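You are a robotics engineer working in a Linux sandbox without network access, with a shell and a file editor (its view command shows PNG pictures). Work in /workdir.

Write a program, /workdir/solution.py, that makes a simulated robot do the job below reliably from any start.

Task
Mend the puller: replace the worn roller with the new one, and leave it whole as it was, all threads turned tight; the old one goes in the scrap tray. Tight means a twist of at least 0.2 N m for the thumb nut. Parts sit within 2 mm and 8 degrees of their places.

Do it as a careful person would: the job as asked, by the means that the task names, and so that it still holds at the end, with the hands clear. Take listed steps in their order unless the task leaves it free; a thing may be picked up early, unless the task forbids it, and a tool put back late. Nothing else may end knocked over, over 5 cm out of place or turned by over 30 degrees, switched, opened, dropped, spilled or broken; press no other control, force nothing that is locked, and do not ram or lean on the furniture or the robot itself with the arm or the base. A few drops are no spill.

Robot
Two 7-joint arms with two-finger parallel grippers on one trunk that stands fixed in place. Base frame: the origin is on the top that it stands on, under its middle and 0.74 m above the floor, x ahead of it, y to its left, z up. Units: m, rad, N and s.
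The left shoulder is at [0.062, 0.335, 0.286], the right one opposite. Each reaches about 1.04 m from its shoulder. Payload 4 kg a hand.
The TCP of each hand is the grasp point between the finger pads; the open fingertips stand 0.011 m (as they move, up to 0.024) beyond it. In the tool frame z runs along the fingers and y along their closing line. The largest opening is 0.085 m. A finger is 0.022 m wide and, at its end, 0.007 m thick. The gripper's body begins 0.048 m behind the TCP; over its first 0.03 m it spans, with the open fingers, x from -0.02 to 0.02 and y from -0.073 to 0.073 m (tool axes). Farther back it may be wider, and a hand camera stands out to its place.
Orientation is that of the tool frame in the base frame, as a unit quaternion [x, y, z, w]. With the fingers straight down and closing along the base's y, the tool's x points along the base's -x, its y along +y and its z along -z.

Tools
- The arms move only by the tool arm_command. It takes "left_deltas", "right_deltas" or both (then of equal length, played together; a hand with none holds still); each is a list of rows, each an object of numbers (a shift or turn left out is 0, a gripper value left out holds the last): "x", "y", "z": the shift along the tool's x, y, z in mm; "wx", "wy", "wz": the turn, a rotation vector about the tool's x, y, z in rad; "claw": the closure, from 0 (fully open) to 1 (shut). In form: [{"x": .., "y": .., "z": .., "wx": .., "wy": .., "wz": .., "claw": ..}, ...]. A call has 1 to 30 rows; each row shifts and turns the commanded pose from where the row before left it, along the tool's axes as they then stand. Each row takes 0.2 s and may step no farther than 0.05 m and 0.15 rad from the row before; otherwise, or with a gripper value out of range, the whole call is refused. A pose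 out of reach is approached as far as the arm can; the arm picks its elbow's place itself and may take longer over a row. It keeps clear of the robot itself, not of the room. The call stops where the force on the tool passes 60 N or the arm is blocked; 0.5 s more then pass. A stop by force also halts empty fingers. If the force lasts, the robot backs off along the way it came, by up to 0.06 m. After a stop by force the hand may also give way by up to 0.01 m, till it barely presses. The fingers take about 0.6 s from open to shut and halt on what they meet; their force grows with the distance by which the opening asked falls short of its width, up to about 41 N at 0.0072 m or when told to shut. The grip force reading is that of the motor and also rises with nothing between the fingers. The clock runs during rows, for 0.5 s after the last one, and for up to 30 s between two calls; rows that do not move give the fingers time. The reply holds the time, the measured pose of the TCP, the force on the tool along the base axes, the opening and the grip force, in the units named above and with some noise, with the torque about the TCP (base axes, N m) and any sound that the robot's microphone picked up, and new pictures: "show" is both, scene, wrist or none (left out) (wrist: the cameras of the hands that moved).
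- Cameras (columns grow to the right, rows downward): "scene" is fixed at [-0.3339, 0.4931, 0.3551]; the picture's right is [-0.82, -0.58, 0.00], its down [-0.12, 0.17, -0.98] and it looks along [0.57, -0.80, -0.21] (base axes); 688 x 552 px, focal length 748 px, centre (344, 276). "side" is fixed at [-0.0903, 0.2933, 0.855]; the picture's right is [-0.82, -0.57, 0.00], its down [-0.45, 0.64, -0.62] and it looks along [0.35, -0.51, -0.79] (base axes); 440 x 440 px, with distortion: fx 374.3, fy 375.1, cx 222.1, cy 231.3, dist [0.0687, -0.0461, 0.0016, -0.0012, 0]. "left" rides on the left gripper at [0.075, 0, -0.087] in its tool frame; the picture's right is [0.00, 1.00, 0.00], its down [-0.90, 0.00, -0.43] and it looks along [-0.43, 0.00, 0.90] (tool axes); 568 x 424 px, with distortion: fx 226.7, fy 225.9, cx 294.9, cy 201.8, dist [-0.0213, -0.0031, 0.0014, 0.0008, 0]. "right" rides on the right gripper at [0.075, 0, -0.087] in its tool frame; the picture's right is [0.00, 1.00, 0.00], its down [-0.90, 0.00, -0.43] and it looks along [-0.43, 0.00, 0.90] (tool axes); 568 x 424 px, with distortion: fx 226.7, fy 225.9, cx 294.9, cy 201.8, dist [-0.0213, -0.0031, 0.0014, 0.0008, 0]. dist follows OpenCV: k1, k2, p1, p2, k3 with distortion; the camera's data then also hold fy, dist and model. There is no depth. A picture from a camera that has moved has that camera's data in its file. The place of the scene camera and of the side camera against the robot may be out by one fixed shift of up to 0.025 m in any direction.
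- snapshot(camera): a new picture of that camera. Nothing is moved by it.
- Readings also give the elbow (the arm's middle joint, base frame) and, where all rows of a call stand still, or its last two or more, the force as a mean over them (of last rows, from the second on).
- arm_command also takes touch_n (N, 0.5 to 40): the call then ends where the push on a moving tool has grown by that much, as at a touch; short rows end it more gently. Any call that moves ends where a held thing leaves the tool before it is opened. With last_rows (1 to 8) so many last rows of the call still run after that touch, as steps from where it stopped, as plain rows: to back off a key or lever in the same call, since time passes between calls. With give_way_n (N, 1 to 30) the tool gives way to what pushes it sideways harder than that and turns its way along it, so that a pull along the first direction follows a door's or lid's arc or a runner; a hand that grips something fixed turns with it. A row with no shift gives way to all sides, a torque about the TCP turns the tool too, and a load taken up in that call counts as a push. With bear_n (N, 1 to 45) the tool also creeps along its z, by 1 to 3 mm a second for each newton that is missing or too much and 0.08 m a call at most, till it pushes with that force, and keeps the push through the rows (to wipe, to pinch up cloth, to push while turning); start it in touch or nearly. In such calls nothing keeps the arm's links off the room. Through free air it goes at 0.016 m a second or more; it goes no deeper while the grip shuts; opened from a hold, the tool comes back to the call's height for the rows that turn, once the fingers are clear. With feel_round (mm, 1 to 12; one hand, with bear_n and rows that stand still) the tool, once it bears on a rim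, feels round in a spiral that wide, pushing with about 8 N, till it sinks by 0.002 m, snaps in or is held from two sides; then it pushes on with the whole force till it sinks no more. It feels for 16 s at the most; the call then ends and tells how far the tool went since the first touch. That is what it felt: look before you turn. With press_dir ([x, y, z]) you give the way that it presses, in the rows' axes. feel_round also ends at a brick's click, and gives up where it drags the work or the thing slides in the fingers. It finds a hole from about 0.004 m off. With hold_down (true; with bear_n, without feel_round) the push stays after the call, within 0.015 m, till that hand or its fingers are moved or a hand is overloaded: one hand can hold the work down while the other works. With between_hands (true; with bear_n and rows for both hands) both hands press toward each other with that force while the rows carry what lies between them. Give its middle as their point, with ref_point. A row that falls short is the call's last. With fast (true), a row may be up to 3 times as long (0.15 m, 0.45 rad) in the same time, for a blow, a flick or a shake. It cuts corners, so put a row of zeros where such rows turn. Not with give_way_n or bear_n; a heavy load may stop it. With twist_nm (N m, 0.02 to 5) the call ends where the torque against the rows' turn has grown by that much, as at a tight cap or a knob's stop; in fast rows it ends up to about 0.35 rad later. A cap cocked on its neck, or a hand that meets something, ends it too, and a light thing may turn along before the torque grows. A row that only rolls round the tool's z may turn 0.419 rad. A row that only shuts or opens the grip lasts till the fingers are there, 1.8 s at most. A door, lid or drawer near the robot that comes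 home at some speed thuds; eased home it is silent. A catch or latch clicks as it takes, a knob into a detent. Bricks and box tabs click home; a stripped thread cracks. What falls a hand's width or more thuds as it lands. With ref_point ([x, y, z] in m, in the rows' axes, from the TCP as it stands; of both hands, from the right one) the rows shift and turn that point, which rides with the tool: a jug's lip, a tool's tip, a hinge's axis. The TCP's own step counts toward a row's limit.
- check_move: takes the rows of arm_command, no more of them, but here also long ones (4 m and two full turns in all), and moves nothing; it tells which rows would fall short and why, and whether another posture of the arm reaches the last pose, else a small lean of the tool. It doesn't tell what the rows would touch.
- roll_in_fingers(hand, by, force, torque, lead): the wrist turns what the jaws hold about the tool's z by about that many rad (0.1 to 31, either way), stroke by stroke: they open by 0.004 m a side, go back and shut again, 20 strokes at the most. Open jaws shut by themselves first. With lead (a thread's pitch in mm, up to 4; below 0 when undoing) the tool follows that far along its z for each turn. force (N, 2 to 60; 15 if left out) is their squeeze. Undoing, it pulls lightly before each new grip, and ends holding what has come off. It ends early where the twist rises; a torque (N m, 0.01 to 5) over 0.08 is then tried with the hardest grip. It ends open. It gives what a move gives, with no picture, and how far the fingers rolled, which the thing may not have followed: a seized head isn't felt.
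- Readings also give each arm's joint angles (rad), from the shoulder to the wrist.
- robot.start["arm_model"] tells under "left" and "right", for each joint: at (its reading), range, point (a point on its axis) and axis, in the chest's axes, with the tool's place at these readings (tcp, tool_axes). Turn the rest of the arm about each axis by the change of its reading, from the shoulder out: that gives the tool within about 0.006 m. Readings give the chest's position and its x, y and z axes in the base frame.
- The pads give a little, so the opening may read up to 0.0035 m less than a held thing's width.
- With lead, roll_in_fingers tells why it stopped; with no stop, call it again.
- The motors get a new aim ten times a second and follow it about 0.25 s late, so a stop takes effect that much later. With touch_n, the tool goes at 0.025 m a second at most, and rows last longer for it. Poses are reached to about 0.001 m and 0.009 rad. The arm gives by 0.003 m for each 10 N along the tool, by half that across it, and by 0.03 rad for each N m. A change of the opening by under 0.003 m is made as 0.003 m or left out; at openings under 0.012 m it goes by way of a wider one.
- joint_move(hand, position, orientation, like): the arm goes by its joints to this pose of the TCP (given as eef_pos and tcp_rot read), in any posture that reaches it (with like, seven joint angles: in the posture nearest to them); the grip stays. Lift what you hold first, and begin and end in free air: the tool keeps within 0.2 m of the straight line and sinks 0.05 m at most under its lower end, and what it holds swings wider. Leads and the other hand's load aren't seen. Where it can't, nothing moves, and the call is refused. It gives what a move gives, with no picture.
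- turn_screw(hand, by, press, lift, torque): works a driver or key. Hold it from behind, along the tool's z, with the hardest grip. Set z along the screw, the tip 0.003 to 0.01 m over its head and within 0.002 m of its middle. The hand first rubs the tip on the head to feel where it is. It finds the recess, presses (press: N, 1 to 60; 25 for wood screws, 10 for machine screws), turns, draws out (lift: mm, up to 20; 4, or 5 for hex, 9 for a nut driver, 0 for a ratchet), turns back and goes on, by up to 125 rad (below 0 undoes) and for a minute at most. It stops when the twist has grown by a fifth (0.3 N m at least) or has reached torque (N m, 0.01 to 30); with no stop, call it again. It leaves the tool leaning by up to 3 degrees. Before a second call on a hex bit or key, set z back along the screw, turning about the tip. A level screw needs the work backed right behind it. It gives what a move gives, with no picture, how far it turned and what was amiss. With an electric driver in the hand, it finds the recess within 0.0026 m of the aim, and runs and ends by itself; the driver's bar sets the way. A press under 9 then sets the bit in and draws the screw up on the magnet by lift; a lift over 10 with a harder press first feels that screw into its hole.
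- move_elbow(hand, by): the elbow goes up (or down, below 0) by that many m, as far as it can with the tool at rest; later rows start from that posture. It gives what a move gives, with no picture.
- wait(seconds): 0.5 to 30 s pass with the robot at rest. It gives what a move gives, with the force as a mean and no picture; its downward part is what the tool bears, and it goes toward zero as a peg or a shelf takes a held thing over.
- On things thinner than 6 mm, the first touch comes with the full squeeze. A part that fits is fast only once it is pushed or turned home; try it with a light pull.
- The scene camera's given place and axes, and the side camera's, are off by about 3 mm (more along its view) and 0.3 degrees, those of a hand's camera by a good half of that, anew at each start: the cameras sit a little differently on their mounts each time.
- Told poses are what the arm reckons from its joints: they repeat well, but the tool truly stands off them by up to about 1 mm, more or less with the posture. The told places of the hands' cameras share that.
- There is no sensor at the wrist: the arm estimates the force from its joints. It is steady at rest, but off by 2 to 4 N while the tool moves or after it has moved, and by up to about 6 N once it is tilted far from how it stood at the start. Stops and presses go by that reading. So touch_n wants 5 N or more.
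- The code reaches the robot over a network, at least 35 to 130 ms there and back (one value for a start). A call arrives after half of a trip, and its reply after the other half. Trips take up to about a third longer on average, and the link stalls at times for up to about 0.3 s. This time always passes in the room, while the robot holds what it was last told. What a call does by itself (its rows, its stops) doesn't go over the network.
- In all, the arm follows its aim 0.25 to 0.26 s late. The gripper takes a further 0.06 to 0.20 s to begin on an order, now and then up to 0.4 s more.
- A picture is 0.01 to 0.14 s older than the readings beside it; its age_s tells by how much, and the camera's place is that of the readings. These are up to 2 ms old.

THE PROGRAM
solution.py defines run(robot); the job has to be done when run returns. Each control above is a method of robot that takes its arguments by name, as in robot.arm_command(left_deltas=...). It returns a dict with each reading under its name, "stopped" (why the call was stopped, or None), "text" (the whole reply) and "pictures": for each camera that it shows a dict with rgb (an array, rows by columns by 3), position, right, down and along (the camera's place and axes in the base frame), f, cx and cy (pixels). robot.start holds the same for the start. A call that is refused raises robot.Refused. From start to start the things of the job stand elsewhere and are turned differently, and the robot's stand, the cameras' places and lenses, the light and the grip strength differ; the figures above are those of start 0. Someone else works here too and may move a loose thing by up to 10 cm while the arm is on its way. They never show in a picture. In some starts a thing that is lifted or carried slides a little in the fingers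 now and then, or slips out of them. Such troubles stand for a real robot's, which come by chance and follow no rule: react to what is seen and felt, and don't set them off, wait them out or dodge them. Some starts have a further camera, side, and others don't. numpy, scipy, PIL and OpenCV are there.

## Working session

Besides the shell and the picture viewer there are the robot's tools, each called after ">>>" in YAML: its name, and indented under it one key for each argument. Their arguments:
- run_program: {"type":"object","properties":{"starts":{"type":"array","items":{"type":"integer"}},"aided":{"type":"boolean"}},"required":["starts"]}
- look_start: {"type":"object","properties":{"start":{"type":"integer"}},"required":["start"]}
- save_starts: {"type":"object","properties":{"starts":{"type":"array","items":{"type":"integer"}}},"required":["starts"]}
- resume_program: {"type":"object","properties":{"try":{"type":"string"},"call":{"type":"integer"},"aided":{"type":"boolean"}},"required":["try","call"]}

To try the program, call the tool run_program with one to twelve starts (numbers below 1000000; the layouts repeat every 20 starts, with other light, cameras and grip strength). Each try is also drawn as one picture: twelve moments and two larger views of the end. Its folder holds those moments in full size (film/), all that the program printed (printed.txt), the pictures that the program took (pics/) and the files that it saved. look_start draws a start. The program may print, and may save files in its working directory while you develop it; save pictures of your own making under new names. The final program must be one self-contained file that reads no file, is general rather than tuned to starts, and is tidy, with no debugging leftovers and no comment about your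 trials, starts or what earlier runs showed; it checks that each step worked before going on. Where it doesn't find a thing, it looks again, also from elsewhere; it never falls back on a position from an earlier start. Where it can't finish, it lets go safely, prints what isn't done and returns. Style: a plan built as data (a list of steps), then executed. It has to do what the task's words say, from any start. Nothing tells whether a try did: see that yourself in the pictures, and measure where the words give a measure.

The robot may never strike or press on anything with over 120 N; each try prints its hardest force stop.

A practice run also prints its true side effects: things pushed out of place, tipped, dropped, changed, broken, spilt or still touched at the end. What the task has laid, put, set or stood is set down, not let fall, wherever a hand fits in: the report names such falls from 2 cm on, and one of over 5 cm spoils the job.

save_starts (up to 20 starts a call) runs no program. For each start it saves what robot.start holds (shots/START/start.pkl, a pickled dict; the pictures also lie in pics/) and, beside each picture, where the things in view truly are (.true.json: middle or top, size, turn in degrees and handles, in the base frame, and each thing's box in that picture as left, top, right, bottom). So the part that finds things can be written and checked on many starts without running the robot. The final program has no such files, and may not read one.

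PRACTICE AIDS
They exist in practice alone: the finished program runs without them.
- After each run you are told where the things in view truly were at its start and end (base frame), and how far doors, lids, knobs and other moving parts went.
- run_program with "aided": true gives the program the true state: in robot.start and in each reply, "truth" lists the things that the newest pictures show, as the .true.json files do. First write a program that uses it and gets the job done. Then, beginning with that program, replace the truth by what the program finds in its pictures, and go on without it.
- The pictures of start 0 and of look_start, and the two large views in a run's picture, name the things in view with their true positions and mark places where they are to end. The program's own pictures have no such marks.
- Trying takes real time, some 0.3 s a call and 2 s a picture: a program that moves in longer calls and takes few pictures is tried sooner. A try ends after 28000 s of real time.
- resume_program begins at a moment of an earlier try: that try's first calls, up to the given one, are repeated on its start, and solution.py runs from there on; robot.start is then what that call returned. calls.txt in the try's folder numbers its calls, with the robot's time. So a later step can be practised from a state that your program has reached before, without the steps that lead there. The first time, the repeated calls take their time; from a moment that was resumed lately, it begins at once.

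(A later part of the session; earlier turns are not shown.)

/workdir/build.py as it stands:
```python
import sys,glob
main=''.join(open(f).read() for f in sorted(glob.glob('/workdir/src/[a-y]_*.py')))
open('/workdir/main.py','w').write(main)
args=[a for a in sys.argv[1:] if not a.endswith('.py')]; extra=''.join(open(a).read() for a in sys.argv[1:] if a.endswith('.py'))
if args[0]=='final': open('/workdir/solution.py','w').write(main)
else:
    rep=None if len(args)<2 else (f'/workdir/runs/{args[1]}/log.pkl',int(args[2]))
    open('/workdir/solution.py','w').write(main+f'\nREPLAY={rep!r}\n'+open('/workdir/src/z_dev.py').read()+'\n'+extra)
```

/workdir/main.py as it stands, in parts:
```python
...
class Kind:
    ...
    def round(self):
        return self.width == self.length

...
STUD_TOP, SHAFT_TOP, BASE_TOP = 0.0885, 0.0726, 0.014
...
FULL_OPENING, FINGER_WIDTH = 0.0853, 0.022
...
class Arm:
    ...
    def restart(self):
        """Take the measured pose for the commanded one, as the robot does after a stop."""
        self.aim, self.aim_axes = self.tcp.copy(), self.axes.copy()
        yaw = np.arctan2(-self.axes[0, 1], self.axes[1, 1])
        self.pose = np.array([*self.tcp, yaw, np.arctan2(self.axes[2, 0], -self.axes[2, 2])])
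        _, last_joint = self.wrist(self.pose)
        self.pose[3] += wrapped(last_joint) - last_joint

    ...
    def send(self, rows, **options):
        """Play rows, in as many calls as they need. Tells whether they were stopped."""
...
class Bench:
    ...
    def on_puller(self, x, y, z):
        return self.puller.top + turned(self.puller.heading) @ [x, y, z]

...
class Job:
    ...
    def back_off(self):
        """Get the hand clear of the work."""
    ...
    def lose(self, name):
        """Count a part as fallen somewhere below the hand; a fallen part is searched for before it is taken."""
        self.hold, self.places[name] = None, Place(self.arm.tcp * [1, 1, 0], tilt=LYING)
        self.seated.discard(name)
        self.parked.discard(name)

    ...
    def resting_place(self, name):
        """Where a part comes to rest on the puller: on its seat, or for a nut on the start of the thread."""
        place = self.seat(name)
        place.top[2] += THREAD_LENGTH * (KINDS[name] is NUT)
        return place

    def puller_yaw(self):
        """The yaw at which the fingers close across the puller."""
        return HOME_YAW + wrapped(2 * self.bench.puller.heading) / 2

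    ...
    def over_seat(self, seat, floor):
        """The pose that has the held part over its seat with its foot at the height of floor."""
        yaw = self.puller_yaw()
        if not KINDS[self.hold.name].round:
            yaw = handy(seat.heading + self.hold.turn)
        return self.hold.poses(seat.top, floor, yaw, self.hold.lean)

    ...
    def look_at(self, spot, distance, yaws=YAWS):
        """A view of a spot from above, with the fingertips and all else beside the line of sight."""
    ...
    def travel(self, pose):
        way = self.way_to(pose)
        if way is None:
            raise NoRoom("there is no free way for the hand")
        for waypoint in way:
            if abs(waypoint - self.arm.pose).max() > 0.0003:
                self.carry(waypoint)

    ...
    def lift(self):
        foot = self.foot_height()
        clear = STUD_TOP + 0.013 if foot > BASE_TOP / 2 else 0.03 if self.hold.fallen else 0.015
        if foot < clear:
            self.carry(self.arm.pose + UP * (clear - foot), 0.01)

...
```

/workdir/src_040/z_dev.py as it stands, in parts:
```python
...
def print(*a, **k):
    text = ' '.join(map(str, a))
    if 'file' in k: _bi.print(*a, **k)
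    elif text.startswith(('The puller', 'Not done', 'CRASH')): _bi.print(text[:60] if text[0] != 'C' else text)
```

>>> run_program:
  starts: [336,337,338,339,340,341,342,343,344,345,346,347]
  aided: false

```text
start 336: the program ran to its end; ended at 860 s after 500 calls; force stops 0; side effects: none; picture: runs/040_start336/film.png
truly, at the start (base frame, m): roller middle [0.278, 0.037, 0.015], turned 111.0 degrees; knurled wheel middle [0.14, 0.058, 0.029], turned -90.0 degrees; bearing plate middle [0.14, 0.075, 0.049], turned -90.0 degrees; gear cover middle [0.14, 0.075, 0.071], turned -90.0 degrees; spacer middle [0.14, 0.015, 0.06], turned -90.0 degrees; thumb nut middle [0.14, 0.135, 0.082], turned -90.0 degrees; thumb nut middle [0.14, 0.015, 0.082], turned -90.0 degrees; worn roller middle [0.14, 0.09, 0.029], turned -90.0 degrees; scrap top [0.184, -0.106, 0.004], turned -16.0 degrees; elastic puller leaflet middle [0.429, -0.065, 0.133], turned -90.0 degrees; tension unit leaflet middle [0.429, 0.535, 0.133], turned -90.0 degrees; scrap tray middle [0.184, -0.106, 0.014], turned -16.0 degrees
truly, at the end (base frame, m): roller middle [0.14, 0.09, 0.029], turned 36.0 degrees; knurled wheel middle [0.14, 0.058, 0.029], turned -90.0 degrees; bearing plate middle [0.14, 0.075, 0.049], turned -90.0 degrees; gear cover middle [0.14, 0.075, 0.071], turned -90.0 degrees; spacer middle [0.14, 0.015, 0.06], turned -90.0 degrees; thumb nut middle [0.14, 0.135, 0.082], turned 2.0 degrees; thumb nut middle [0.14, 0.015, 0.082], turned 34.0 degrees; worn roller middle [0.185, -0.106, 0.019], turned -90.0 degrees; scrap top [0.184, -0.106, 0.004], turned -16.0 degrees; elastic puller leaflet middle [0.429, -0.065, 0.133], turned -90.0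 degrees; scrap tray middle [0.184, -0.106, 0.014], turned -16.0 degrees; tension unit leaflet middle [0.429, 0.535, 0.133], turned -90.0 degrees
The puller is mended and the worn roller is in the scrap tray.

start 337: the program ran to its end; ended at 883 s after 516 calls; force stops 0; side effects: none; picture: runs/040_start337/film.png
truly, at the start (base frame, m): roller middle [0.321, 0.128, 0.015], turned 149.0 degrees; knurled wheel middle [0.19, 0.008, 0.029], turned -90.0 degrees; bearing plate middle [0.19, 0.025, 0.049], turned -90.0 degrees; large gear middle [0.19, 0.04, 0.058], turned -90.0 degrees; small gear middle [0.19, 0.008, 0.058], turned -90.0 degrees; gear cover middle [0.19, 0.025, 0.071], turned -90.0 degrees; spacer middle [0.19, 0.085, 0.06], turned -90.0 degrees; spacer middle [0.19, -0.035, 0.06], turned -90.0 degrees; thumb nut middle [0.19, 0.085, 0.082], turned -90.0 degrees; thumb nut middle [0.19, -0.035, 0.082], turned -90.0 degrees; worn roller middle [0.19, 0.04, 0.029], turned -90.0 degrees; scrap top [0.32, -0.29, 0.004], turned -90.0 degrees; elastic puller leaflet middle [0.479, -0.115, 0.133], turned -90.0 degrees; scrap tray middle [0.32, -0.29, 0.014], turned -90.0 degrees; tension unit leaflet middle [0.479, 0.485, 0.133], turned -90.0 degrees
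truly, at the end (base frame, m): roller middle [0.19, 0.04, 0.029], turned 149.0 degrees; knurled wheel middle [0.19, 0.008, 0.029], turned -90.0 degrees; bearing plate middle [0.19, 0.025, 0.049], turned -90.0 degrees; large gear middle [0.19, 0.04, 0.058], turned -97.0 degrees; small gear middle [0.19, 0.008, 0.058], turned -90.0 degrees; gear cover middle [0.19, 0.025, 0.071], turned -91.0 degrees; spacer middle [0.19, 0.085, 0.06], turned -75.0 degrees; spacer middle [0.19, -0.035, 0.06], turned -90.0 degrees; thumb nut middle [0.19, 0.085, 0.082], turned 53.0 degrees; thumb nut middle [0.19, -0.035, 0.082], turned 32.0 degrees; worn roller middle [0.32, -0.29, 0.019], turned -45.0 degrees; scrap top [0.32, -0.29, 0.004], turned -90.0 degrees; tension unit leaflet middle [0.479, 0.485, 0.133], turned -90.0 degrees; elastic puller leaflet middle [0.479, -0.115, 0.133], turned -90.0 degrees; scrap tray middle [0.32, -0.29, 0.014], turned -90.0 degrees
put_on: the left thumb nut has slid in the fingers
The puller is mended and the worn roller is in the scrap tray.

start 338: the program ran to its end; ended at 892 s after 516 calls; force stops 0; side effects: none; picture: runs/040_start338/film.png
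truly, at the start (base frame, m): roller middle [0.375, -0.081, 0.015], turned -75.0 degrees; knurled wheel middle [0.24, 0.058, 0.029], turned -90.0 degrees; bearing plate middle [0.24, 0.075, 0.049], turned -90.0 degrees; large gear middle [0.24, 0.09, 0.058], turned -90.0 degrees; gear cover middle [0.24, 0.075, 0.071], turned -90.0 degrees; spacer middle [0.24, 0.015, 0.06], turned -90.0 degrees; thumb nut middle [0.24, 0.135, 0.082], turned -90.0 degrees; thumb nut middle [0.24, 0.015, 0.082], turned -90.0 degrees; worn roller middle [0.24, 0.09, 0.029], turned -90.0 degrees; scrap top [0.37, -0.24, 0.004], turned -90.0 degrees; elastic puller leaflet middle [0.529, -0.065, 0.133], turned -90.0 degrees; scrap tray middle [0.37, -0.24, 0.014], turned -90.0 degrees; tension unit leaflet middle [0.529, 0.535, 0.133], turned -90.0 degrees
truly, at the end (base frame, m): roller middle [0.24, 0.09, 0.029], turned -151.0 degrees; knurled wheel middle [0.24, 0.058, 0.029], turned -90.0 degrees; bearing plate middle [0.24, 0.075, 0.049], turned -90.0 degrees; large gear middle [0.24, 0.09, 0.058], turned -90.0 degrees; gear cover middle [0.24, 0.074, 0.071], turned -90.0 degrees; spacer middle [0.24, 0.015, 0.06], turned -90.0 degrees; thumb nut middle [0.24, 0.135, 0.082], turned 61.0 degrees; thumb nut middle [0.24, 0.015, 0.082], turned 33.0 degrees; worn roller middle [0.367, -0.239, 0.019], turned -45.0 degrees; scrap top [0.37, -0.24, 0.004], turned -90.0 degrees; tension unit leaflet middle [0.529, 0.535, 0.133], turned -90.0 degrees; elastic puller leaflet middle [0.529, -0.065, 0.133], turned -90.0 degrees; scrap tray middle [0.37, -0.24, 0.014], turned -90.0 degrees
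take_off: stopped in row 4 (right hand): the held thing left the tool; the commanded pose is now the measured one
The puller is mended and the worn roller is in the scrap tray.

start 339: the program ran to its end; ended at 842 s after 499 calls; force stops 0; side effects: none; picture: runs/040_start339/film.png
truly, at the start (base frame, m): roller middle [0.198, -0.041, 0.015], turned 161.0 degrees; knurled wheel middle [0.24, 0.058, 0.029], turned -90.0 degrees; bearing plate middle [0.24, 0.075, 0.049], turned -90.0 degrees; large gear middle [0.24, 0.09, 0.058], turned -90.0 degrees; small gear middle [0.24, 0.058, 0.058], turned -90.0 degrees; gear cover middle [0.24, 0.075, 0.071], turned -90.0 degrees; spacer middle [0.24, 0.015, 0.06], turned -90.0 degrees; thumb nut middle [0.24, 0.135, 0.082], turned -90.0 degrees; thumb nut middle [0.24, 0.015, 0.082], turned -90.0 degrees; worn roller middle [0.24, 0.09, 0.029], turned -90.0 degrees; scrap top [0.37, -0.24, 0.004], turned -90.0 degrees; elastic puller leaflet middle [0.53, -0.024, 0.133], turned -91.0 degrees; tension unit leaflet middle [0.529, 0.535, 0.133], turned -90.0 degrees; scrap tray middle [0.37, -0.24, 0.014], turned -90.0 degrees
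truly, at the end (base frame, m): roller middle [0.24, 0.09, 0.029], turned 161.0 degrees; knurled wheel middle [0.24, 0.058, 0.029], turned -90.0 degrees; bearing plate middle [0.24, 0.076, 0.049], turned -90.0 degrees; large gear middle [0.24, 0.09, 0.058], turned -90.0 degrees; small gear middle [0.24, 0.058, 0.058], turned -90.0 degrees; gear cover middle [0.24, 0.075, 0.071], turned -90.0 degrees; spacer middle [0.24, 0.015, 0.06], turned -90.0 degrees; thumb nut middle [0.24, 0.135, 0.082], turned 31.0 degrees; thumb nut middle [0.24, 0.015, 0.082], turned 33.0 degrees; worn roller middle [0.368, -0.241, 0.019], turned -45.0 degrees; scrap top [0.37, -0.24, 0.004], turned -90.0 degrees; tension unit leaflet middle [0.529, 0.535, 0.133], turned -90.0 degrees; elastic puller leaflet middle [0.53, -0.024, 0.133], turned -91.0 degrees; scrap tray middle [0.37, -0.24, 0.014], turned -90.0 degrees
The puller is mended and the worn roller is in the scrap tray.

start 340: the program ran to its end; ended at 926 s after 546 calls; force stops 0; side effects: none; picture: runs/040_start340/film.png
truly, at the start (base frame, m): roller middle [0.101, -0.23, 0.015], turned -30.0 degrees; knurled wheel middle [0.14, 0.008, 0.029], turned -90.0 degrees; bearing plate middle [0.14, 0.025, 0.049], turned -90.0 degrees; large gear middle [0.14, 0.04, 0.058], turned -90.0 degrees; small gear middle [0.14, 0.008, 0.058], turned -90.0 degrees; gear cover middle [0.14, 0.025, 0.071], turned -90.0 degrees; spacer middle [0.14, -0.035, 0.06], turned -90.0 degrees; thumb nut middle [0.14, 0.085, 0.082], turned -90.0 degrees; thumb nut middle [0.14, -0.035, 0.082], turned -90.0 degrees; worn roller middle [0.14, 0.04, 0.029], turned -90.0 degrees; scrap top [0.27, -0.29, 0.004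], turned -90.0 degrees; elastic puller leaflet middle [0.429, -0.115, 0.133], turned -90.0 degrees; scrap tray middle [0.27, -0.29, 0.014], turned -90.0 degrees
truly, at the end (base frame, m): roller middle [0.14, 0.04, 0.029], turned -30.0 degrees; knurled wheel middle [0.14, 0.008, 0.029], turned -90.0 degrees; bearing plate middle [0.139, 0.026, 0.049], turned -90.0 degrees; large gear middle [0.14, 0.04, 0.058], turned -89.0 degrees; small gear middle [0.14, 0.008, 0.058], turned -90.0 degrees; gear cover middle [0.14, 0.025, 0.071], turned -90.0 degrees; spacer middle [0.14, -0.035, 0.06], turned -91.0 degrees; thumb nut middle [0.14, 0.085, 0.082], turned 34.0 degrees; thumb nut middle [0.14, -0.035, 0.082], turned 33.0 degrees; worn roller middle [0.267, -0.288, 0.019], turned -44.0 degrees; scrap top [0.27, -0.29, 0.004], turned -90.0 degrees; elastic puller leaflet middle [0.429, -0.115, 0.133], turned -90.0 degrees; tension unit leaflet middle [0.429, 0.485, 0.133], turned -90.0 degrees; scrap tray middle [0.27, -0.29, 0.014], turned -90.0 degrees
The puller is mended and the worn roller is in the scrap tray.

start 341: the program ran to its end; ended at 929 s after 517 calls; force stops 0; side effects: none; picture: runs/040_start341/film.png
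truly, at the start (base frame, m): roller middle [0.381, 0.095, 0.015], turned -44.0 degrees; knurled wheel middle [0.24, 0.008, 0.029], turned -90.0 degrees; bearing plate middle [0.24, 0.025, 0.049], turned -90.0 degrees; large gear middle [0.24, 0.04, 0.058], turned -90.0 degrees; gear cover middle [0.24, 0.025, 0.071], turned -90.0 degrees; spacer middle [0.24, -0.035, 0.06], turned -90.0 degrees; thumb nut middle [0.24, 0.085, 0.082], turned -90.0 degrees; thumb nut middle [0.24, -0.035, 0.082], turned -90.0 degrees; worn roller middle [0.24, 0.04, 0.029], turned -90.0 degrees; scrap top [0.37, -0.29, 0.004], turned -90.0 degrees; elastic puller leaflet middle [0.533, -0.126, 0.133], turned -89.0 degrees; scrap tray middle [0.37, -0.29, 0.014], turned -90.0 degrees; tension unit leaflet middle [0.529, 0.485, 0.133], turned -90.0 degrees
truly, at the end (base frame, m): roller middle [0.24, 0.04, 0.029], turned -89.0 degrees; knurled wheel middle [0.24, 0.008, 0.029], turned -90.0 degrees; bearing plate middle [0.24, 0.025, 0.049], turned -90.0 degrees; large gear middle [0.24, 0.04, 0.058], turned 90.0 degrees; gear cover middle [0.24, 0.025, 0.071], turned -90.0 degrees; spacer middle [0.24, -0.035, 0.06], turned -90.0 degrees; thumb nut middle [0.24, 0.085, 0.082], turned 31.0 degrees; thumb nut middle [0.24, -0.035, 0.082], turned 34.0 degrees; worn roller middle [0.37, -0.29, 0.019], turned -45.0 degrees; scrap top [0.37, -0.29, 0.004], turned -90.0 degrees; tension unit leaflet middle [0.529, 0.485, 0.133], turned -90.0 degrees; elastic puller leaflet middle [0.533, -0.126, 0.133], turned -89.0 degrees; scrap tray middle [0.37, -0.29, 0.014], turned -90.0 degrees
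put_on: the large gear is not where it was
The puller is mended and the worn roller is in the scrap tray.

start 342: the program ran to its end; ended at 891 s after 520 calls; force stops 0; side effects: none; picture: runs/040_start342/film.png
truly, at the start (base frame, m): roller middle [0.186, -0.106, 0.015], turned 42.0 degrees; knurled wheel middle [0.19, 0.008, 0.029], turned -90.0 degrees; bearing plate middle [0.19, 0.025, 0.049], turned -90.0 degrees; large gear middle [0.19, 0.04, 0.058], turned -90.0 degrees; small gear middle [0.19, 0.008, 0.058], turned -90.0 degrees; gear cover middle [0.19, 0.025, 0.071], turned -90.0 degrees; spacer middle [0.19, 0.085, 0.06], turned -90.0 degrees; thumb nut middle [0.19, 0.085, 0.082], turned -90.0 degrees; thumb nut middle [0.19, -0.035, 0.082], turned -90.0 degrees; worn roller middle [0.19, 0.04, 0.029], turned -90.0 degrees; scrap top [0.32, -0.29, 0.004], turned -90.0 degrees; elastic puller leaflet middle [0.479, -0.141, 0.133], turned -91.0 degrees; scrap tray middle [0.32, -0.29, 0.014], turned -90.0 degrees; tension unit leaflet middle [0.479, 0.485, 0.133], turned -90.0 degrees
truly, at the end (base frame, m): roller middle [0.19, 0.04, 0.029], turned 41.0 degrees; knurled wheel middle [0.19, 0.008, 0.029], turned -90.0 degrees; bearing plate middle [0.19, 0.025, 0.049], turned -90.0 degrees; large gear middle [0.19, 0.04, 0.058], turned -90.0 degrees; small gear middle [0.19, 0.008, 0.058], turned -90.0 degrees; gear cover middle [0.189, 0.025, 0.071], turned -90.0 degrees; spacer middle [0.19, 0.085, 0.06], turned -90.0 degrees; thumb nut middle [0.19, 0.085, 0.082], turned 33.0 degrees; thumb nut middle [0.19, -0.035, 0.082], turned 33.0 degrees; worn roller middle [0.321, -0.29, 0.019], turned -45.0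 degrees; scrap top [0.32, -0.29, 0.004], turned -90.0 degrees; tension unit leaflet middle [0.479, 0.485, 0.133], turned -90.0 degrees; elastic puller leaflet middle [0.479, -0.141, 0.133], turned -91.0 degrees; scrap tray middle [0.32, -0.29, 0.014], turned -90.0 degrees
put_on: the large gear is not where it was
The puller is mended and the worn roller is in the scrap tray.

start 343: the program ran to its end; ended at 904 s after 489 calls; force stops 0; side effects: none; picture: runs/040_start343/film.png
truly, at the start (base frame, m): roller middle [0.355, -0.019, 0.015], turned -37.0 degrees; knurled wheel middle [0.24, 0.058, 0.029], turned -90.0 degrees; bearing plate middle [0.24, 0.075, 0.049], turned -90.0 degrees; large gear middle [0.24, 0.09, 0.058], turned -90.0 degrees; gear cover middle [0.24, 0.075, 0.071], turned -90.0 degrees; spacer middle [0.24, 0.135, 0.06], turned -90.0 degrees; thumb nut middle [0.24, 0.135, 0.082], turned -90.0 degrees; thumb nut middle [0.24, 0.015, 0.082], turned -90.0 degrees; worn roller middle [0.24, 0.09, 0.029], turned -90.0 degrees; scrap top [0.308, -0.171, 0.004], turned -177.0 degrees; elastic puller leaflet middle [0.517, -0.108, 0.133], turned -95.0 degrees; scrap tray middle [0.308, -0.171, 0.014], turned -177.0 degrees; tension unit leaflet middle [0.529, 0.535, 0.133], turned -90.0 degrees
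truly, at the end (base frame, m): roller middle [0.24, 0.09, 0.029], turned -82.0 degrees; knurled wheel middle [0.24, 0.058, 0.029], turned -90.0 degrees; bearing plate middle [0.241, 0.075, 0.049], turned -90.0 degrees; large gear middle [0.24, 0.09, 0.058], turned -90.0 degrees; gear cover middle [0.239, 0.075, 0.071], turned -90.0 degrees; spacer middle [0.24, 0.135, 0.06], turned -90.0 degrees; thumb nut middle [0.24, 0.135, 0.082], turned 20.0 degrees; thumb nut middle [0.24, 0.015, 0.082], turned 35.0 degrees; worn roller middle [0.308, -0.17, 0.019], turned -90.0 degrees; scrap top [0.308, -0.171, 0.004], turned -177.0 degrees; scrap tray middle [0.308, -0.171, 0.014], turned -177.0 degrees; tension unit leaflet middle [0.529, 0.535, 0.133], turned -90.0 degrees; elastic puller leaflet middle [0.517, -0.108, 0.133], turned -95.0 degrees
The puller is mended and the worn roller is in the scrap tray.

start 344: the program ran to its end; ended at 846 s after 500 calls; force stops 0; side effects: none; picture: runs/040_start344/film.png
truly, at the start (base frame, m): roller middle [0.205, -0.077, 0.015], turned 161.0 degrees; knurled wheel middle [0.24, 0.058, 0.029], turned -90.0 degrees; bearing plate middle [0.24, 0.075, 0.049], turned -90.0 degrees; large gear middle [0.24, 0.09, 0.058], turned -90.0 degrees; small gear middle [0.24, 0.058, 0.058], turned -90.0 degrees; gear cover middle [0.24, 0.075, 0.071], turned -90.0 degrees; spacer middle [0.24, 0.135, 0.06], turned -90.0 degrees; spacer middle [0.24, 0.015, 0.06], turned -90.0 degrees; thumb nut middle [0.24, 0.135, 0.082], turned -90.0 degrees; thumb nut middle [0.24, 0.015, 0.082], turned -90.0 degrees; worn roller middle [0.24, 0.09, 0.029], turned -90.0 degrees; scrap top [0.337, -0.182, 0.004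], turned -87.0 degrees; elastic puller leaflet middle [0.518, -0.076, 0.133], turned -86.0 degrees; scrap tray middle [0.337, -0.182, 0.014], turned -87.0 degrees; tension unit leaflet middle [0.529, 0.535, 0.133], turned -90.0 degrees
truly, at the end (base frame, m): roller middle [0.24, 0.09, 0.029], turned 161.0 degrees; knurled wheel middle [0.24, 0.058, 0.029], turned -90.0 degrees; bearing plate middle [0.24, 0.075, 0.049], turned -90.0 degrees; large gear middle [0.24, 0.09, 0.058], turned -91.0 degrees; small gear middle [0.24, 0.058, 0.058], turned -91.0 degrees; gear cover middle [0.24, 0.075, 0.071], turned -91.0 degrees; spacer middle [0.24, 0.135, 0.06], turned -91.0 degrees; spacer middle [0.24, 0.015, 0.06], turned -90.0 degrees; thumb nut middle [0.24, 0.135, 0.082], turned 32.0 degrees; thumb nut middle [0.24, 0.015, 0.082], turned 33.0 degrees; worn roller middle [0.335, -0.182, 0.019], turned -45.0 degrees; scrap top [0.337, -0.182, 0.004], turned -87.0 degrees; tension unit leaflet middle [0.529, 0.535, 0.133], turned -90.0 degrees; elastic puller leaflet middle [0.518, -0.076, 0.133], turned -86.0 degrees; scrap tray middle [0.337, -0.182, 0.014], turned -87.0 degrees
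The puller is mended and the worn roller is in the scrap tray.

start 345: the program ran to its end; ended at 867 s after 499 calls; force stops 0; side effects: none; picture: runs/040_start345/film.png
truly, at the start (base frame, m): roller middle [0.249, -0.075, 0.015], turned 0.0 degrees; knurled wheel middle [0.29, 0.008, 0.029], turned -90.0 degrees; bearing plate middle [0.29, 0.025, 0.049], turned -90.0 degrees; large gear middle [0.29, 0.04, 0.058], turned -90.0 degrees; gear cover middle [0.29, 0.025, 0.071], turned -90.0 degrees; spacer middle [0.29, 0.085, 0.06], turned -90.0 degrees; thumb nut middle [0.29, 0.085, 0.082], turned -90.0 degrees; thumb nut middle [0.29, -0.035, 0.082], turned -90.0 degrees; worn roller middle [0.29, 0.04, 0.029], turned -90.0 degrees; scrap top [0.36, -0.131, 0.004], turned -8.0 degrees; elastic puller leaflet middle [0.569, -0.067, 0.133], turned -94.0 degrees; tension unit leaflet middle [0.579, 0.485, 0.133], turned -90.0 degrees; scrap tray middle [0.36, -0.131, 0.014], turned -8.0 degrees
truly, at the end (base frame, m): roller middle [0.29, 0.04, 0.029], turned 15.0 degrees; knurled wheel middle [0.29, 0.008, 0.029], turned -90.0 degrees; bearing plate middle [0.29, 0.026, 0.049], turned -90.0 degrees; large gear middle [0.29, 0.04, 0.058], turned -90.0 degrees; gear cover middle [0.29, 0.025, 0.071], turned -90.0 degrees; spacer middle [0.29, 0.085, 0.06], turned -120.0 degrees; thumb nut middle [0.29, 0.085, 0.082], turned 32.0 degrees; thumb nut middle [0.29, -0.035, 0.082], turned 48.0 degrees; worn roller middle [0.361, -0.131, 0.019], turned -90.0 degrees; scrap top [0.36, -0.131, 0.004], turned -8.0 degrees; scrap tray middle [0.36, -0.131, 0.014], turned -8.0 degrees; tension unit leaflet middle [0.579, 0.485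, 0.133], turned -90.0 degrees; elastic puller leaflet middle [0.569, -0.067, 0.133], turned -94.0 degrees
The puller is mended and the worn roller is in the scrap tray.

start 346: the program ran to its end; ended at 878 s after 493 calls; force stops 0; side effects: none; picture: runs/040_start346/film.png
truly, at the start (base frame, m): roller middle [0.279, -0.146, 0.015], turned -12.0 degrees; knurled wheel middle [0.24, 0.058, 0.029], turned -90.0 degrees; bearing plate middle [0.24, 0.075, 0.049], turned -90.0 degrees; large gear middle [0.24, 0.09, 0.058], turned -90.0 degrees; gear cover middle [0.24, 0.075, 0.071], turned -90.0 degrees; spacer middle [0.24, 0.015, 0.06], turned -90.0 degrees; thumb nut middle [0.24, 0.135, 0.082], turned -90.0 degrees; thumb nut middle [0.24, 0.015, 0.082], turned -90.0 degrees; worn roller middle [0.24, 0.09, 0.029], turned -90.0 degrees; scrap top [0.156, -0.012, 0.004], turned -93.0 degrees; tension unit leaflet middle [0.529, 0.535, 0.133], turned -90.0 degrees; elastic puller leaflet middle [0.479, 0.038, 0.133], turned -89.0 degrees; scrap tray middle [0.156, -0.012, 0.014], turned -93.0 degrees
truly, at the end (base frame, m): roller middle [0.24, 0.09, 0.029], turned -12.0 degrees; knurled wheel middle [0.24, 0.058, 0.029], turned -90.0 degrees; bearing plate middle [0.24, 0.075, 0.049], turned -90.0 degrees; large gear middle [0.24, 0.09, 0.058], turned -89.0 degrees; gear cover middle [0.24, 0.075, 0.071], turned -90.0 degrees; spacer middle [0.24, 0.015, 0.06], turned -91.0 degrees; thumb nut middle [0.24, 0.135, 0.082], turned 32.0 degrees; thumb nut middle [0.24, 0.015, 0.082], turned 34.0 degrees; worn roller middle [0.153, -0.012, 0.019], turned -45.0 degrees; scrap top [0.156, -0.012, 0.004], turned -93.0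 degrees; scrap tray middle [0.156, -0.012, 0.014], turned -93.0 degrees; elastic puller leaflet middle [0.479, 0.038, 0.133], turned -89.0 degrees; tension unit leaflet middle [0.529, 0.535, 0.133], turned -90.0 degrees
The puller is mended and the worn roller is in the scrap tray.

start 347: the program ran to its end; ended at 2016 s after 1123 calls; force stops 0; side effects: none; picture: runs/040_start347/film.png
truly, at the start (base frame, m): roller middle [0.347, -0.275, 0.015], turned -17.0 degrees; knurled wheel middle [0.29, 0.008, 0.029], turned -90.0 degrees; bearing plate middle [0.29, 0.025, 0.049], turned -90.0 degrees; large gear middle [0.29, 0.04, 0.058], turned -90.0 degrees; gear cover middle [0.29, 0.025, 0.071], turned -90.0 degrees; spacer middle [0.29, -0.035, 0.06], turned -90.0 degrees; thumb nut middle [0.29, 0.085, 0.082], turned -90.0 degrees; thumb nut middle [0.29, -0.035, 0.082], turned -90.0 degrees; worn roller middle [0.29, 0.04, 0.029], turned -90.0 degrees; scrap top [0.343, -0.174, 0.004], turned 100.0 degrees; elastic puller leaflet middle [0.579, -0.115, 0.133], turned -90.0 degrees; scrap tray middle [0.343, -0.174, 0.014], turned 100.0 degrees
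truly, at the end (base frame, m): roller middle [0.29, 0.039, 0.029], turned -17.0 degrees; knurled wheel middle [0.29, 0.008, 0.029], turned -90.0 degrees; bearing plate middle [0.318, 0.08, 0.036], turned -90.0 degrees; large gear middle [0.232, -0.127, 0.005], turned -90.0 degrees; small gear middle [0.281, 0.168, 0.005], turned -22.0 degrees; gear cover middle [0.197, 0.027, 0.004], turned -90.0 degrees; spacer middle [0.215, -0.082, 0.007], turned -90.0 degrees; spacer middle [0.377, 0.134, 0.007], turned -90.0 degrees; thumb nut middle [0.233, 0.135, 0.008], turned 55.0 degrees; thumb nut middle [0.27, -0.091, 0.008], turned 54.0 degrees; worn roller middle [0.342, -0.174, 0.019], turned -120.0 degrees; scrap top [0.343, -0.174, 0.004], turned 100.0 degrees; scrap tray middle [0.343, -0.174, 0.014], turned 100.0 degrees; tension unit leaflet middle [0.579, 0.485, 0.133], turned -90.0 degrees; elastic puller leaflet middle [0.579, -0.115, 0.133], turned -90.0 degrees
put_on: stopped in row 5 (right hand): the held thing left the tool; the commanded pose is now the measured one
put_on: the bearing plate is nowhere to be seen
put_on: the bearing plate is nowhere to be seen
put_on: the bearing plate is nowhere to be seen
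put_on: the bearing plate is nowhere to be seen
put_on: the bearing plate is nowhere to be seen
put_on: the bearing plate is nowhere to be seen
put_on: the bearing plate is nowhere to be seen
put_on: the bearing plate is nowhere to be seen
put_on: the bearing plate is nowhere to be seen
put_on: the bearing plate is nowhere to be seen
put_on: the bearing plate is nowhere to be seen
put_on: the bearing plate is nowhere to be seen
put_on: the bearing plate is nowhere to be seen
put_on: the bearing plate is nowhere to be seen
put_on: the bearing plate is nowhere to be seen
put_on: the bearing plate is nowhere to be seen
put_on: the bearing plate is nowhere to be seen
Not done: put_on bearing plate; put_on large gear; put_on small gear; put_on left spacer; put_on right spacer; put_on gear cover; put_on left thumb nut; put_on right thumb nut; screw_tight left thumb nut; screw_tight right thumb nut; check_work; withdraw
```

View /workdir/runs/040_start347/film.png

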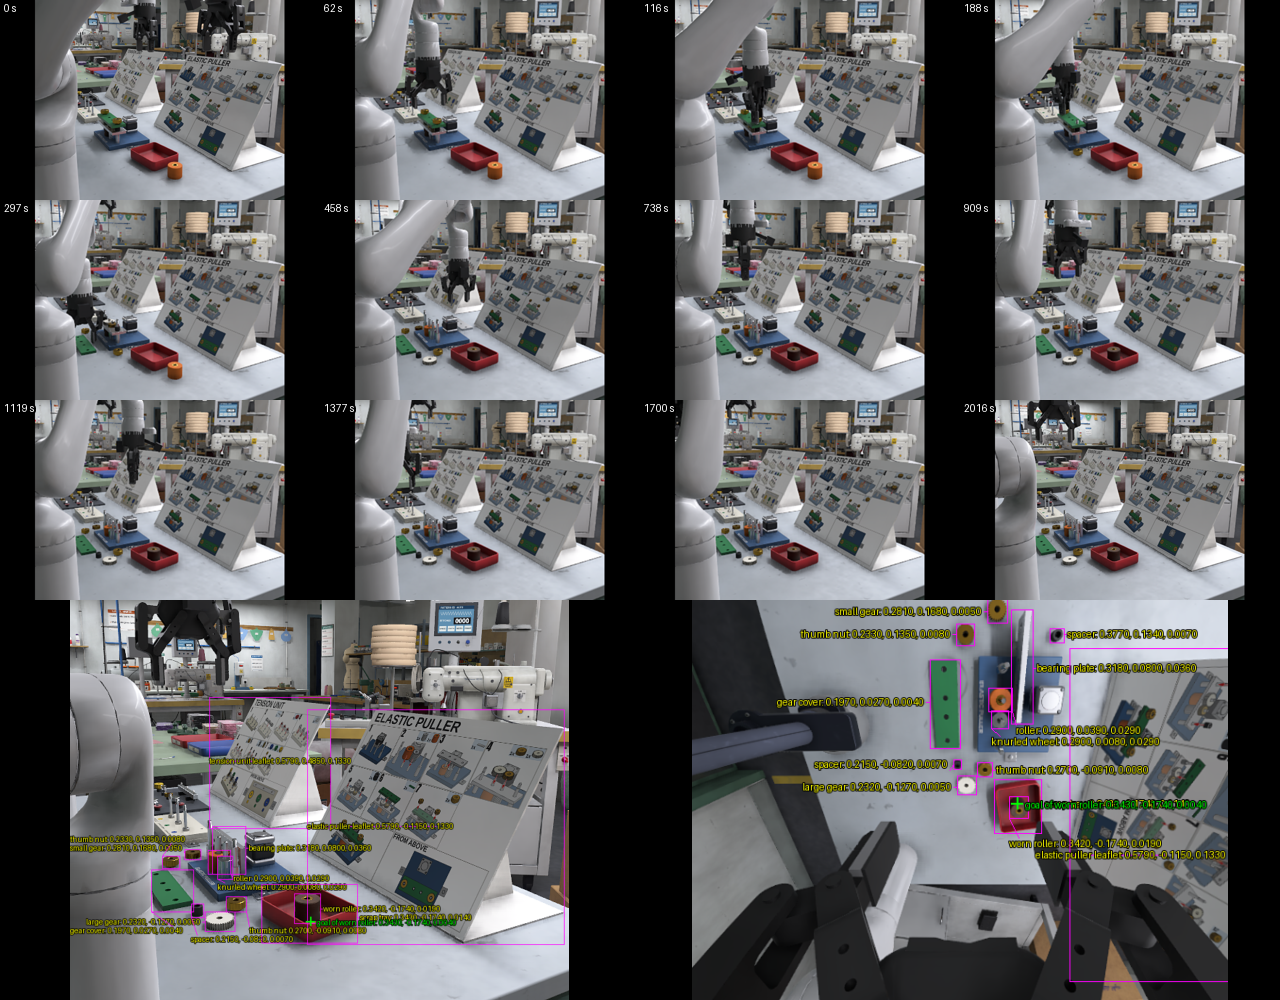

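```bash
cd /workdir && cat src/b_vision.py; ls runs/040_start347/pics | sed -n '40,110p' | grep png | tr '\n' ' '; sed -n 215,250p runs/040_start347/calls.txt | awk '{printf "%s:%s:%s  ", $1,$2,$4} END{print ""}'
```

```text
# ---------------------------------------------------------------- seeing

CAMERA_PLACE = np.array([0.075, 0.0, -0.0876])
CAMERA_AXES = Rotation.from_rotvec([-0.349, -0.349, 1.543]).as_matrix()
TABLE_GREY = 155    # what the table's colour is scaled to; the tints hold for pictures so balanced


class View:
    """A picture of the hand's camera. mount is how the camera sits off its drawing: a shift and a turn."""

    def __init__(self, picture, tcp, mount, gains):
        self.rgb = np.minimum(picture["rgb"] * gains, 255 * min(1, *gains)).astype(np.float32)
        self.focal = np.array([picture["f"], picture.get("fy", picture["f"])])
        self.centre = np.array([picture["cx"], picture["cy"]]) - 0.5
        self.dist = picture.get("dist", [0.0] * 5)
        told = Rotation.from_matrix(np.column_stack([picture[key] for key in ("right", "down", "along")]))
        self.tcp, self.tool = tcp, told.as_matrix() @ CAMERA_AXES.T
        self.mounted(mount)

    def mounted(self, mount):
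        self.eye = self.tcp + self.tool @ (CAMERA_PLACE + mount[:3])
        self.axes = self.tool @ CAMERA_AXES @ Rotation.from_rotvec(mount[3:]).as_matrix()
        return self

    def project(self, points):
        """Pixels of points in the base frame; those far out of sight go to (-9, -9)."""
        x, y, z = np.moveaxis((points - self.eye) @ self.axes, -1, 0)
        in_front = np.hypot(x, y) < 1.9 * z
        x, y = x / np.where(in_front, z, 1), y / np.where(in_front, z, 1)
        k1, k2, p1, p2, k3 = self.dist
        r = x * x + y * y
        gain = 1 + r * (k1 + r * (k2 + r * k3))
        bent = np.stack([x * gain + 2 * p1 * x * y + p2 * (r + 2 * x * x),
                         y * gain + 2 * p2 * x * y + p1 * (r + 2 * y * y)], -1)
        return np.where(in_front[..., None], bent * self.focal + self.centre, -9.0)

    def shows(self, pixels):
        return ((pixels > 3) & (pixels < np.array(self.rgb.shape[1::-1]) - 4)).all(-1)

    def sample(self, pixels):
        flat = pixels.reshape(-1, pixels.shape[-2], 2).astype(np.float32)
        colours = cv2.remap(self.rgb, flat, None, cv2.INTER_CUBIC, borderMode=cv2.BORDER_REPLICATE)
        return colours.reshape(*pixels.shape[:-1], 3).clip(0, 255)

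    def calm_grey(self, cast):
        """How steeply the tone changes, which pixels are grey but for cast, and the largest calm area of those."""
        tone = np.log(cv2.GaussianBlur(self.rgb, (0, 0), 1.0) + 20)
        slope = np.hypot(cv2.Sobel(tone, -1, 1, 0), cv2.Sobel(tone, -1, 0, 1)).max(-1) / 8
        grey = (np.ptp(tone, axis=-1) < cast) & (tone.mean(-1) > np.log(75))
        areas, _ = ndimage.label(ndimage.binary_erosion(grey & (slope < 0.022), iterations=2, border_value=1))
        return slope, grey, areas == 1 + np.bincount(areas.ravel(), minlength=2)[1:].argmax()

    def bare_table(self, points):
        """Which points of the table top show bare: they lie in the largest calm grey area of the picture."""
        slope, grey, calm = self.calm_grey(cast=0.2)
        table = ndimage.binary_dilation(calm, iterations=3)
        islands, count = ndimage.label(~table)
        each = np.arange(1, count + 1)
        stain = ((ndimage.maximum(slope, islands, each) < 0.09) & (ndimage.sum(~grey, islands, each) < 3)
                 & (ndimage.sum(~table, islands, each) < 1500))
        table |= np.r_[False, stain][islands]
        pixels = self.project(points)
        shown = self.shows(pixels)
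        column, row = np.moveaxis(np.rint(pixels * shown[..., None]).astype(int), -1, 0)
        return shown & table[row, column]


def tinted(colours, tint):
    red, green, blue = np.moveaxis(np.log(colours + 4), -1, 0)
    measures = (red - green, green - blue, colours.mean(-1))
    return np.all([(low <= value) & (value <= high) for value, (low, high) in zip(measures, tint)], axis=0)


def grid(around, count, step, floor):
    """Points on a square round a place, raised by the height of the floor under each."""
    ticks = np.arange(-count, count + 1) * step
    points = np.stack([*np.meshgrid(ticks, ticks, indexing="ij"), np.zeros((len(ticks),) * 2)], -1) + around
    if floor:
        points[..., 2] += floor(points)
    return points


def patches(view, kind, around, span, allowed, floor, hidden):
    """Places with a patch of a round part's colour and size, however it lies, best first.

    The rows that show the hand are left out, and so are the things whose corners hidden holds.
    """
    step, size = 0.001, np.sqrt(kind.width * (kind.width + kind.height) / 2)
    middle = around * [1, 1, 0] + [0, 0, (kind.width + kind.height) / 4]
    points = grid(middle, int((span + 2 * size) / step), step, floor)
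    pixels = view.project(points)
    mask = tinted(cv2.GaussianBlur(view.rgb, (0, 0), 0.7), kind.tint).astype(np.float32)
    for corners in map(view.project, hidden):
        if view.shows(corners).any():
            cv2.fillConvexPoly(mask, cv2.convexHull(corners[(corners != -9).all(1)].astype(np.int32)), 0.0)
    mask[int(view.project(view.tcp + view.tool @ [0.013, 0, 0.025])[1]):] = 0
    tint = cv2.remap(mask, pixels.astype(np.float32), None, cv2.INTER_LINEAR) * view.shows(pixels)
    near, wide = (cv2.GaussianBlur(tint, (0, 0), share * size / step) for share in (0.3, 0.7))
    score = 2.2 * (near - wide)
    peaks = (score == ndimage.maximum_filter(score, int(0.7 * size / step))) & (score > 0.45)
    found = points[peaks][np.argsort(-score[peaks])]
    return found[allowed(found) & (abs(found - middle)[:, :2].max(-1) < span)]


def match(view, kind, around, span, allowed, headings, step, floor=None):
    """Search for the top of an upright thing, by its edges and its colour. Gives a score and a Place."""
    reach = int(kind.radius / step) + 2
    points = grid(around, int(span / step) + reach, step, floor)
    pixels = view.project(points)
    shown = view.shows(pixels)
    colours = cv2.GaussianBlur(view.sample(pixels), (0, 0), max(0.8, 0.0009 / step))
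    tone = np.log(colours + 20)
    slope = (cv2.Sobel(tone, -1, 0, 1) + 1j * cv2.Sobel(tone, -1, 1, 0)) / 8
    energy = (abs(slope) ** 2).mean(-1).astype(np.float32) + 1e-9
    sharp = np.clip(2 * (1 - 0.8 * cv2.GaussianBlur(energy, (0, 0), 3) / energy), 0, 1)
    # Squaring a slope doubles its angle, so that dark-to-light and light-to-dark count alike.
    lines = (slope ** 2).mean(-1) / (energy + 0.015 ** 2) * sharp * shown
    layers = [layer.astype(np.float32) for layer in (lines.real, lines.imag, tinted(colours, kind.tint) & shown)]
    valid = np.zeros(shown.shape, bool)
    valid[reach:-reach, reach:-reach] = allowed(points[reach:-reach, reach:-reach])
    best = (0.0, None)
    for heading in headings:
        edges = placed(kind.edges, 0, turned(heading)).reshape(-1, 2, 3)
        face = placed(kind.face, 0, turned(heading)).reshape(-1, 2, 3)
        normals = (edges[:, 1, 0] + 1j * edges[:, 1, 1]) ** 2
        responses = []
        for layer, spots, weights in zip(layers, (edges, edges, face), (normals.real, normals.imag, 1.0)):
            kernel = np.zeros((2 * reach + 1,) * 2, np.float32)
            np.add.at(kernel, tuple(np.rint(spots[:, 0, :2] / step).astype(int).T + reach), weights / len(spots))
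            responses.append(cv2.filter2D(layer, -1, kernel))
        score = (responses[0] + responses[1]) * np.clip(responses[2] / 0.7, 0, 1) ** 2 * valid
        peak = np.unravel_index(score.argmax(), score.shape)
        if score[peak] > best[0]:
            best = (float(score[peak]), Place(points[peak], heading))
    return best


def nearest_edges(view, edges, reach, blur):
    """For each piece of edge, the colour step nearest to it in the picture: pixels, normals and a weight."""
    pixels = view.project(edges[..., 0, :])
    normals = np.gradient(pixels, axis=1)[..., ::-1] * [1, -1]
    normals /= np.linalg.norm(normals, axis=-1, keepdims=True) + 1e-9
    shifts = np.arange(-reach - 3, reach + 3.01, 0.25)
    profile = view.sample(pixels[:, :, None] + normals[:, :, None] * shifts[:, None]).mean(1)
    profile = ndimage.gaussian_filter1d(profile, blur / 0.25, axis=1, mode="nearest")[:, 8:-8]
    steps = np.linalg.norm(profile[:, 4:] - profile[:, :-4], axis=-1) / (profile[:, 2:-2].mean(-1) + 30)
    shifts = shifts[11:-11]
    before, here, after = steps[:, :-2], steps[:, 1:-1], steps[:, 2:]
    peaks = (here >= before) & (here > after)
    best = np.arange(len(edges)), np.argmax(peaks * np.sqrt(here) * np.exp(-0.5 * (shifts / reach) ** 2), 1)
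    fine = (before - after)[best] / (2 * (before - 2 * here + after)[best] - 1e-9)
    shift = shifts[best[1]] + 0.25 * np.clip(fine, -1, 1)
    weights = peaks[best] * view.shows(pixels).all(1) * np.minimum(1, here[best] / 0.15)
    return pixels + normals * shift[:, None, None], normals, weights


def fit(scene, guess, doubt, reaches=(3, 2, 1.5, 1.5), blur=0.3):
    """Adjust the numbers in guess, each within about its doubt, till the model's edges lie on the pictures' edges.

    scene(numbers) gives pairs of a view and the edges in it. Gives the numbers and the share of edges met.
    """
    guess, doubt, change = np.array(guess, float), np.array(doubt), np.zeros(len(guess))
    for reach in reaches:
        found = [nearest_edges(view, edges, reach, blur) for view, edges in scene(guess + change * doubt)]
        strength = np.concatenate([weights for _, _, weights in found])

        def misses(changed):
            pairs = zip(scene(guess + changed * doubt), found)
            return np.concatenate([((view.project(edges[..., 0, :]) - aims) * normals).sum(-1).mean(1)
                                   for (view, edges), (aims, normals, _) in pairs])

        for _ in range(4):
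            miss = misses(change)
            slopes = np.column_stack([misses(change + 1e-3 * unit) - miss for unit in np.eye(len(guess))]) / 1e-3
            weighted = slopes.T * (4 * strength / (1 + (miss / (0.3 * reach)) ** 2))
            change -= np.linalg.solve(weighted @ slopes + np.eye(len(guess)), weighted @ miss + change)
    return guess + change * doubt, float(np.mean(strength * (abs(misses(change)) < 0.8)))


def end_for_end(view, place):
    """Whether a plate lies the other way round than place says, by how its two shaft holes sit between the others."""
    def scene(numbers):
        holes = [*STUDS, numbers[3] + WHEEL_SHAFT, numbers[3] + ROLLER_SHAFT]
        edges = np.concatenate([ring(BORE, 6, y=y) for y in holes])
        return [(view, placed(edges, [*numbers[:2], place.top[2]], turned(numbers[2])))]

    midway = -(WHEEL_SHAFT + ROLLER_SHAFT) / 2
    numbers, _ = fit(scene, [*place.top[:2], place.heading, midway], [0.003, 0.003, 0.05, 0.003], (3, 3, 3))
    return numbers[3] > midway


def posture(views, kind, spot, floor):
    """How a round part stands, lies or leans near a spot, by its edges in some views. Gives a Place, or None."""
    def fitted(place):
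        doubt = [0.003, 0.003, 0.003 * place.askew, 0.3 * (place.tilt % np.pi > 0), 0.2 * place.askew]
        for reaches in ((7, 5, 3), (2, 1.5)):
            shapes = [kind.edges_from((view.eye - kind.origin(place)) @ place.axes) for view in views]

            def scene(numbers):
                there = Place(numbers[:3], *numbers[3:])
                return [(view, placed(edges, kind.origin(there), there.axes)) for view, edges in zip(views, shapes)]

            numbers, share = fit(scene, [*place.top, place.heading, place.tilt], doubt, reaches, kind.blur)
            place = Place(numbers[:3], *numbers[3:])
        return (share - 0.35) * sum(map(len, shapes)), share, place

    def best(spots, ways, rise=0.0):
        return max((fitted(Place(np.array([*spot[:2], floor(spot) + rise + kind.tall(tilt)]), heading, tilt))
                    for spot, (heading, tilt) in product(spots, ways)), key=lambda result: result[0])

    spots = [spot] + [spot + 0.007 * turned(angle)[:, 0] for angle in np.arange(6) * np.pi / 3]
    headings, ends = np.arange(12) * np.pi / 6, 2 if kind.hub else 1
    resting = [(0.0, tilt) for tilt in (0.0, UPSIDE_DOWN)[:ends]] + list(product(headings[:6 * ends], [LYING]))
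    leaning = list(product(headings[::2], np.radians([20, 55, 125, 160])[:2 * ends]))
    settled = best(spots, resting)
    if settled[1] < 0.78:
        _, share, askew = best(spots, leaning, 0.003)
        settled = max(settled, best([askew.top], resting), key=lambda result: result[0])
        if share > max(0.6, settled[1] + 0.14):
            return askew
    return settled[2] if settled[1] > 0.48 else None
1017_right.png 1021_right.png 1024_right.png 1035_right.png 1039_right.png 1043_right.png 1047_right.png 1050_right.png 1054_right.png 1057_right.png 1060_right.png 1063_right.png 1066_right.png 1069_right.png 1073_right.png 1076_right.png 1087_right.png 1091_right.png 1095_right.png 1099_right.png 1102_right.png 1106_right.png 1109_right.png 1112_right.png 1115_right.png 1118_right.png 1122_right.png 1127_right.png 1130_right.png 1145_right.png 1149_right.png 1153_right.png 1157_right.png 1160_right.png 1164_right.png 1168_right.png 215:441.5:arm_command  216:442.4:arm_command  217:443.3:arm_command  218:444.1:arm_command  219:445.2:arm_command  220:446.9:arm_command  221:450.3:arm_command  222:451.4:arm_command  223:452.6:arm_command  224:453.6:arm_command  225:453.8:check_move  226:454.6:arm_command  227:455.5:arm_command  228:456.3:arm_command  229:457.7:arm_command  230:458.7:arm_command  231:459.6:arm_command  232:460.9:arm_command  233:461.7:arm_command  234:463.2:arm_command  235:465.0:arm_command  236:466.0:arm_command  237:467.4:arm_command  238:469.0:arm_command  239:470.2:arm_command  240:471.0:arm_command  241:472.3:arm_command  242:473.1:arm_command  243:473.9:arm_command  244:477.1:arm_command  245:478.2:arm_command  246:480.0:arm_command  247:480.2:check_move  248:481.2:arm_command  249:482.2:arm_command  250:483.1:arm_command  
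```

```bash
cd /workdir && sed -n 69,77p runs/039_start324/notes.txt | cut -c1-150; sed -n 108,112p runs/039_start324/calls.txt;  sed -n 233,239p runs/039_start324/calls.txt; cat > exp/pdrop.py <<'EOF'
def experiment(job):
    rng = np.random.default_rng(int(_tm.time() * 1000) % 2**31 + _os.getpid())
    arm, name = job.arm, job.hold.name
    job.lift()
    end = job.over_seat(job.resting_place(name), STUD_TOP + 0.0165)
    angle = rng.uniform(0, 2 * np.pi)
    way = np.array([np.cos(angle), np.sin(angle), 0, 0, 0])
    start = end + 0.07 * way + [0, 0, 0, rng.choice([0, 0, rng.uniform(-0.7, 0.7)]), 0]
    inward = rng.random() < 0.6
    a, b = (start, end) if inward else (end, start)
    job.travel(a)
    rows, position, axes = arm.rows([b], step=0.03)
    k = int(rng.integers(0, 3))
    rows[k]['claw'] = 1 - (arm.opening + 0.008) / FULL_OPENING
    arm.send(rows); arm.send([{'x': 0.0}] * 3); arm.restart()
    job.lose(name); job.back_off()
    for turn in (0, -1, -2):
        yaw = job.puller_yaw() + turn * np.pi / 2
        job.look_at(job.bench.on_puller(0.02, 0, 0.04), 0.12, np.array([yaw]))
    t = [t for t in arm.reply['truth'] if t['name'] == name]
    _bi.print('DROP', name, 'from %.0f' % np.degrees(angle), 'inward' if inward else 'outward', k, [(np.round(1000 * (np.array(u['centre']) - job.bench.puller.top)), u['yaw'], u['tilt']) for u in t])
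EOF
python3 build.py dev 039_start324 235 exp/pdrop.py
```

```text
[103 t269] STEP take_off gear cover
[108 t276]   hold gear cover [ 0.   0.  15.3] lean 0 op 0.0439 grip 42.8
[110 t277]   best [143.   44.   23.3] [-90.   0.] of 2476
[113 t283]   push [143.   44.   22.3] off [0.4 0.2 1.1] F [0.9, 0.8, 2.7]
[116 t286]    match 0.82 (array([144.,  45.,   8.]), 0.0)
[116 t286]    fit 1.00 [143.4  44.7   4.8]
[116 t286]    fit 1.00 [143.5  44.6   7.4  -0. ]
[116 t286]   locate gear cover True [143.4  44.7   8. ] truth [143.  46.   4.] yaw -90.0 tilt 0
[116 t286] STEP take_off right spacer
108 275.6 s arm_command
109 277.0 s arm_command
110 278.2 s check_move
111 279.3 s arm_command
112 280.4 s arm_command
233 440.7 s arm_command
234 442.4 s arm_command
235 443.3 s arm_command
236 444.8 s arm_command
237 446.3 s arm_command
238 447.3 s arm_command
239 448.0 s arm_command
```

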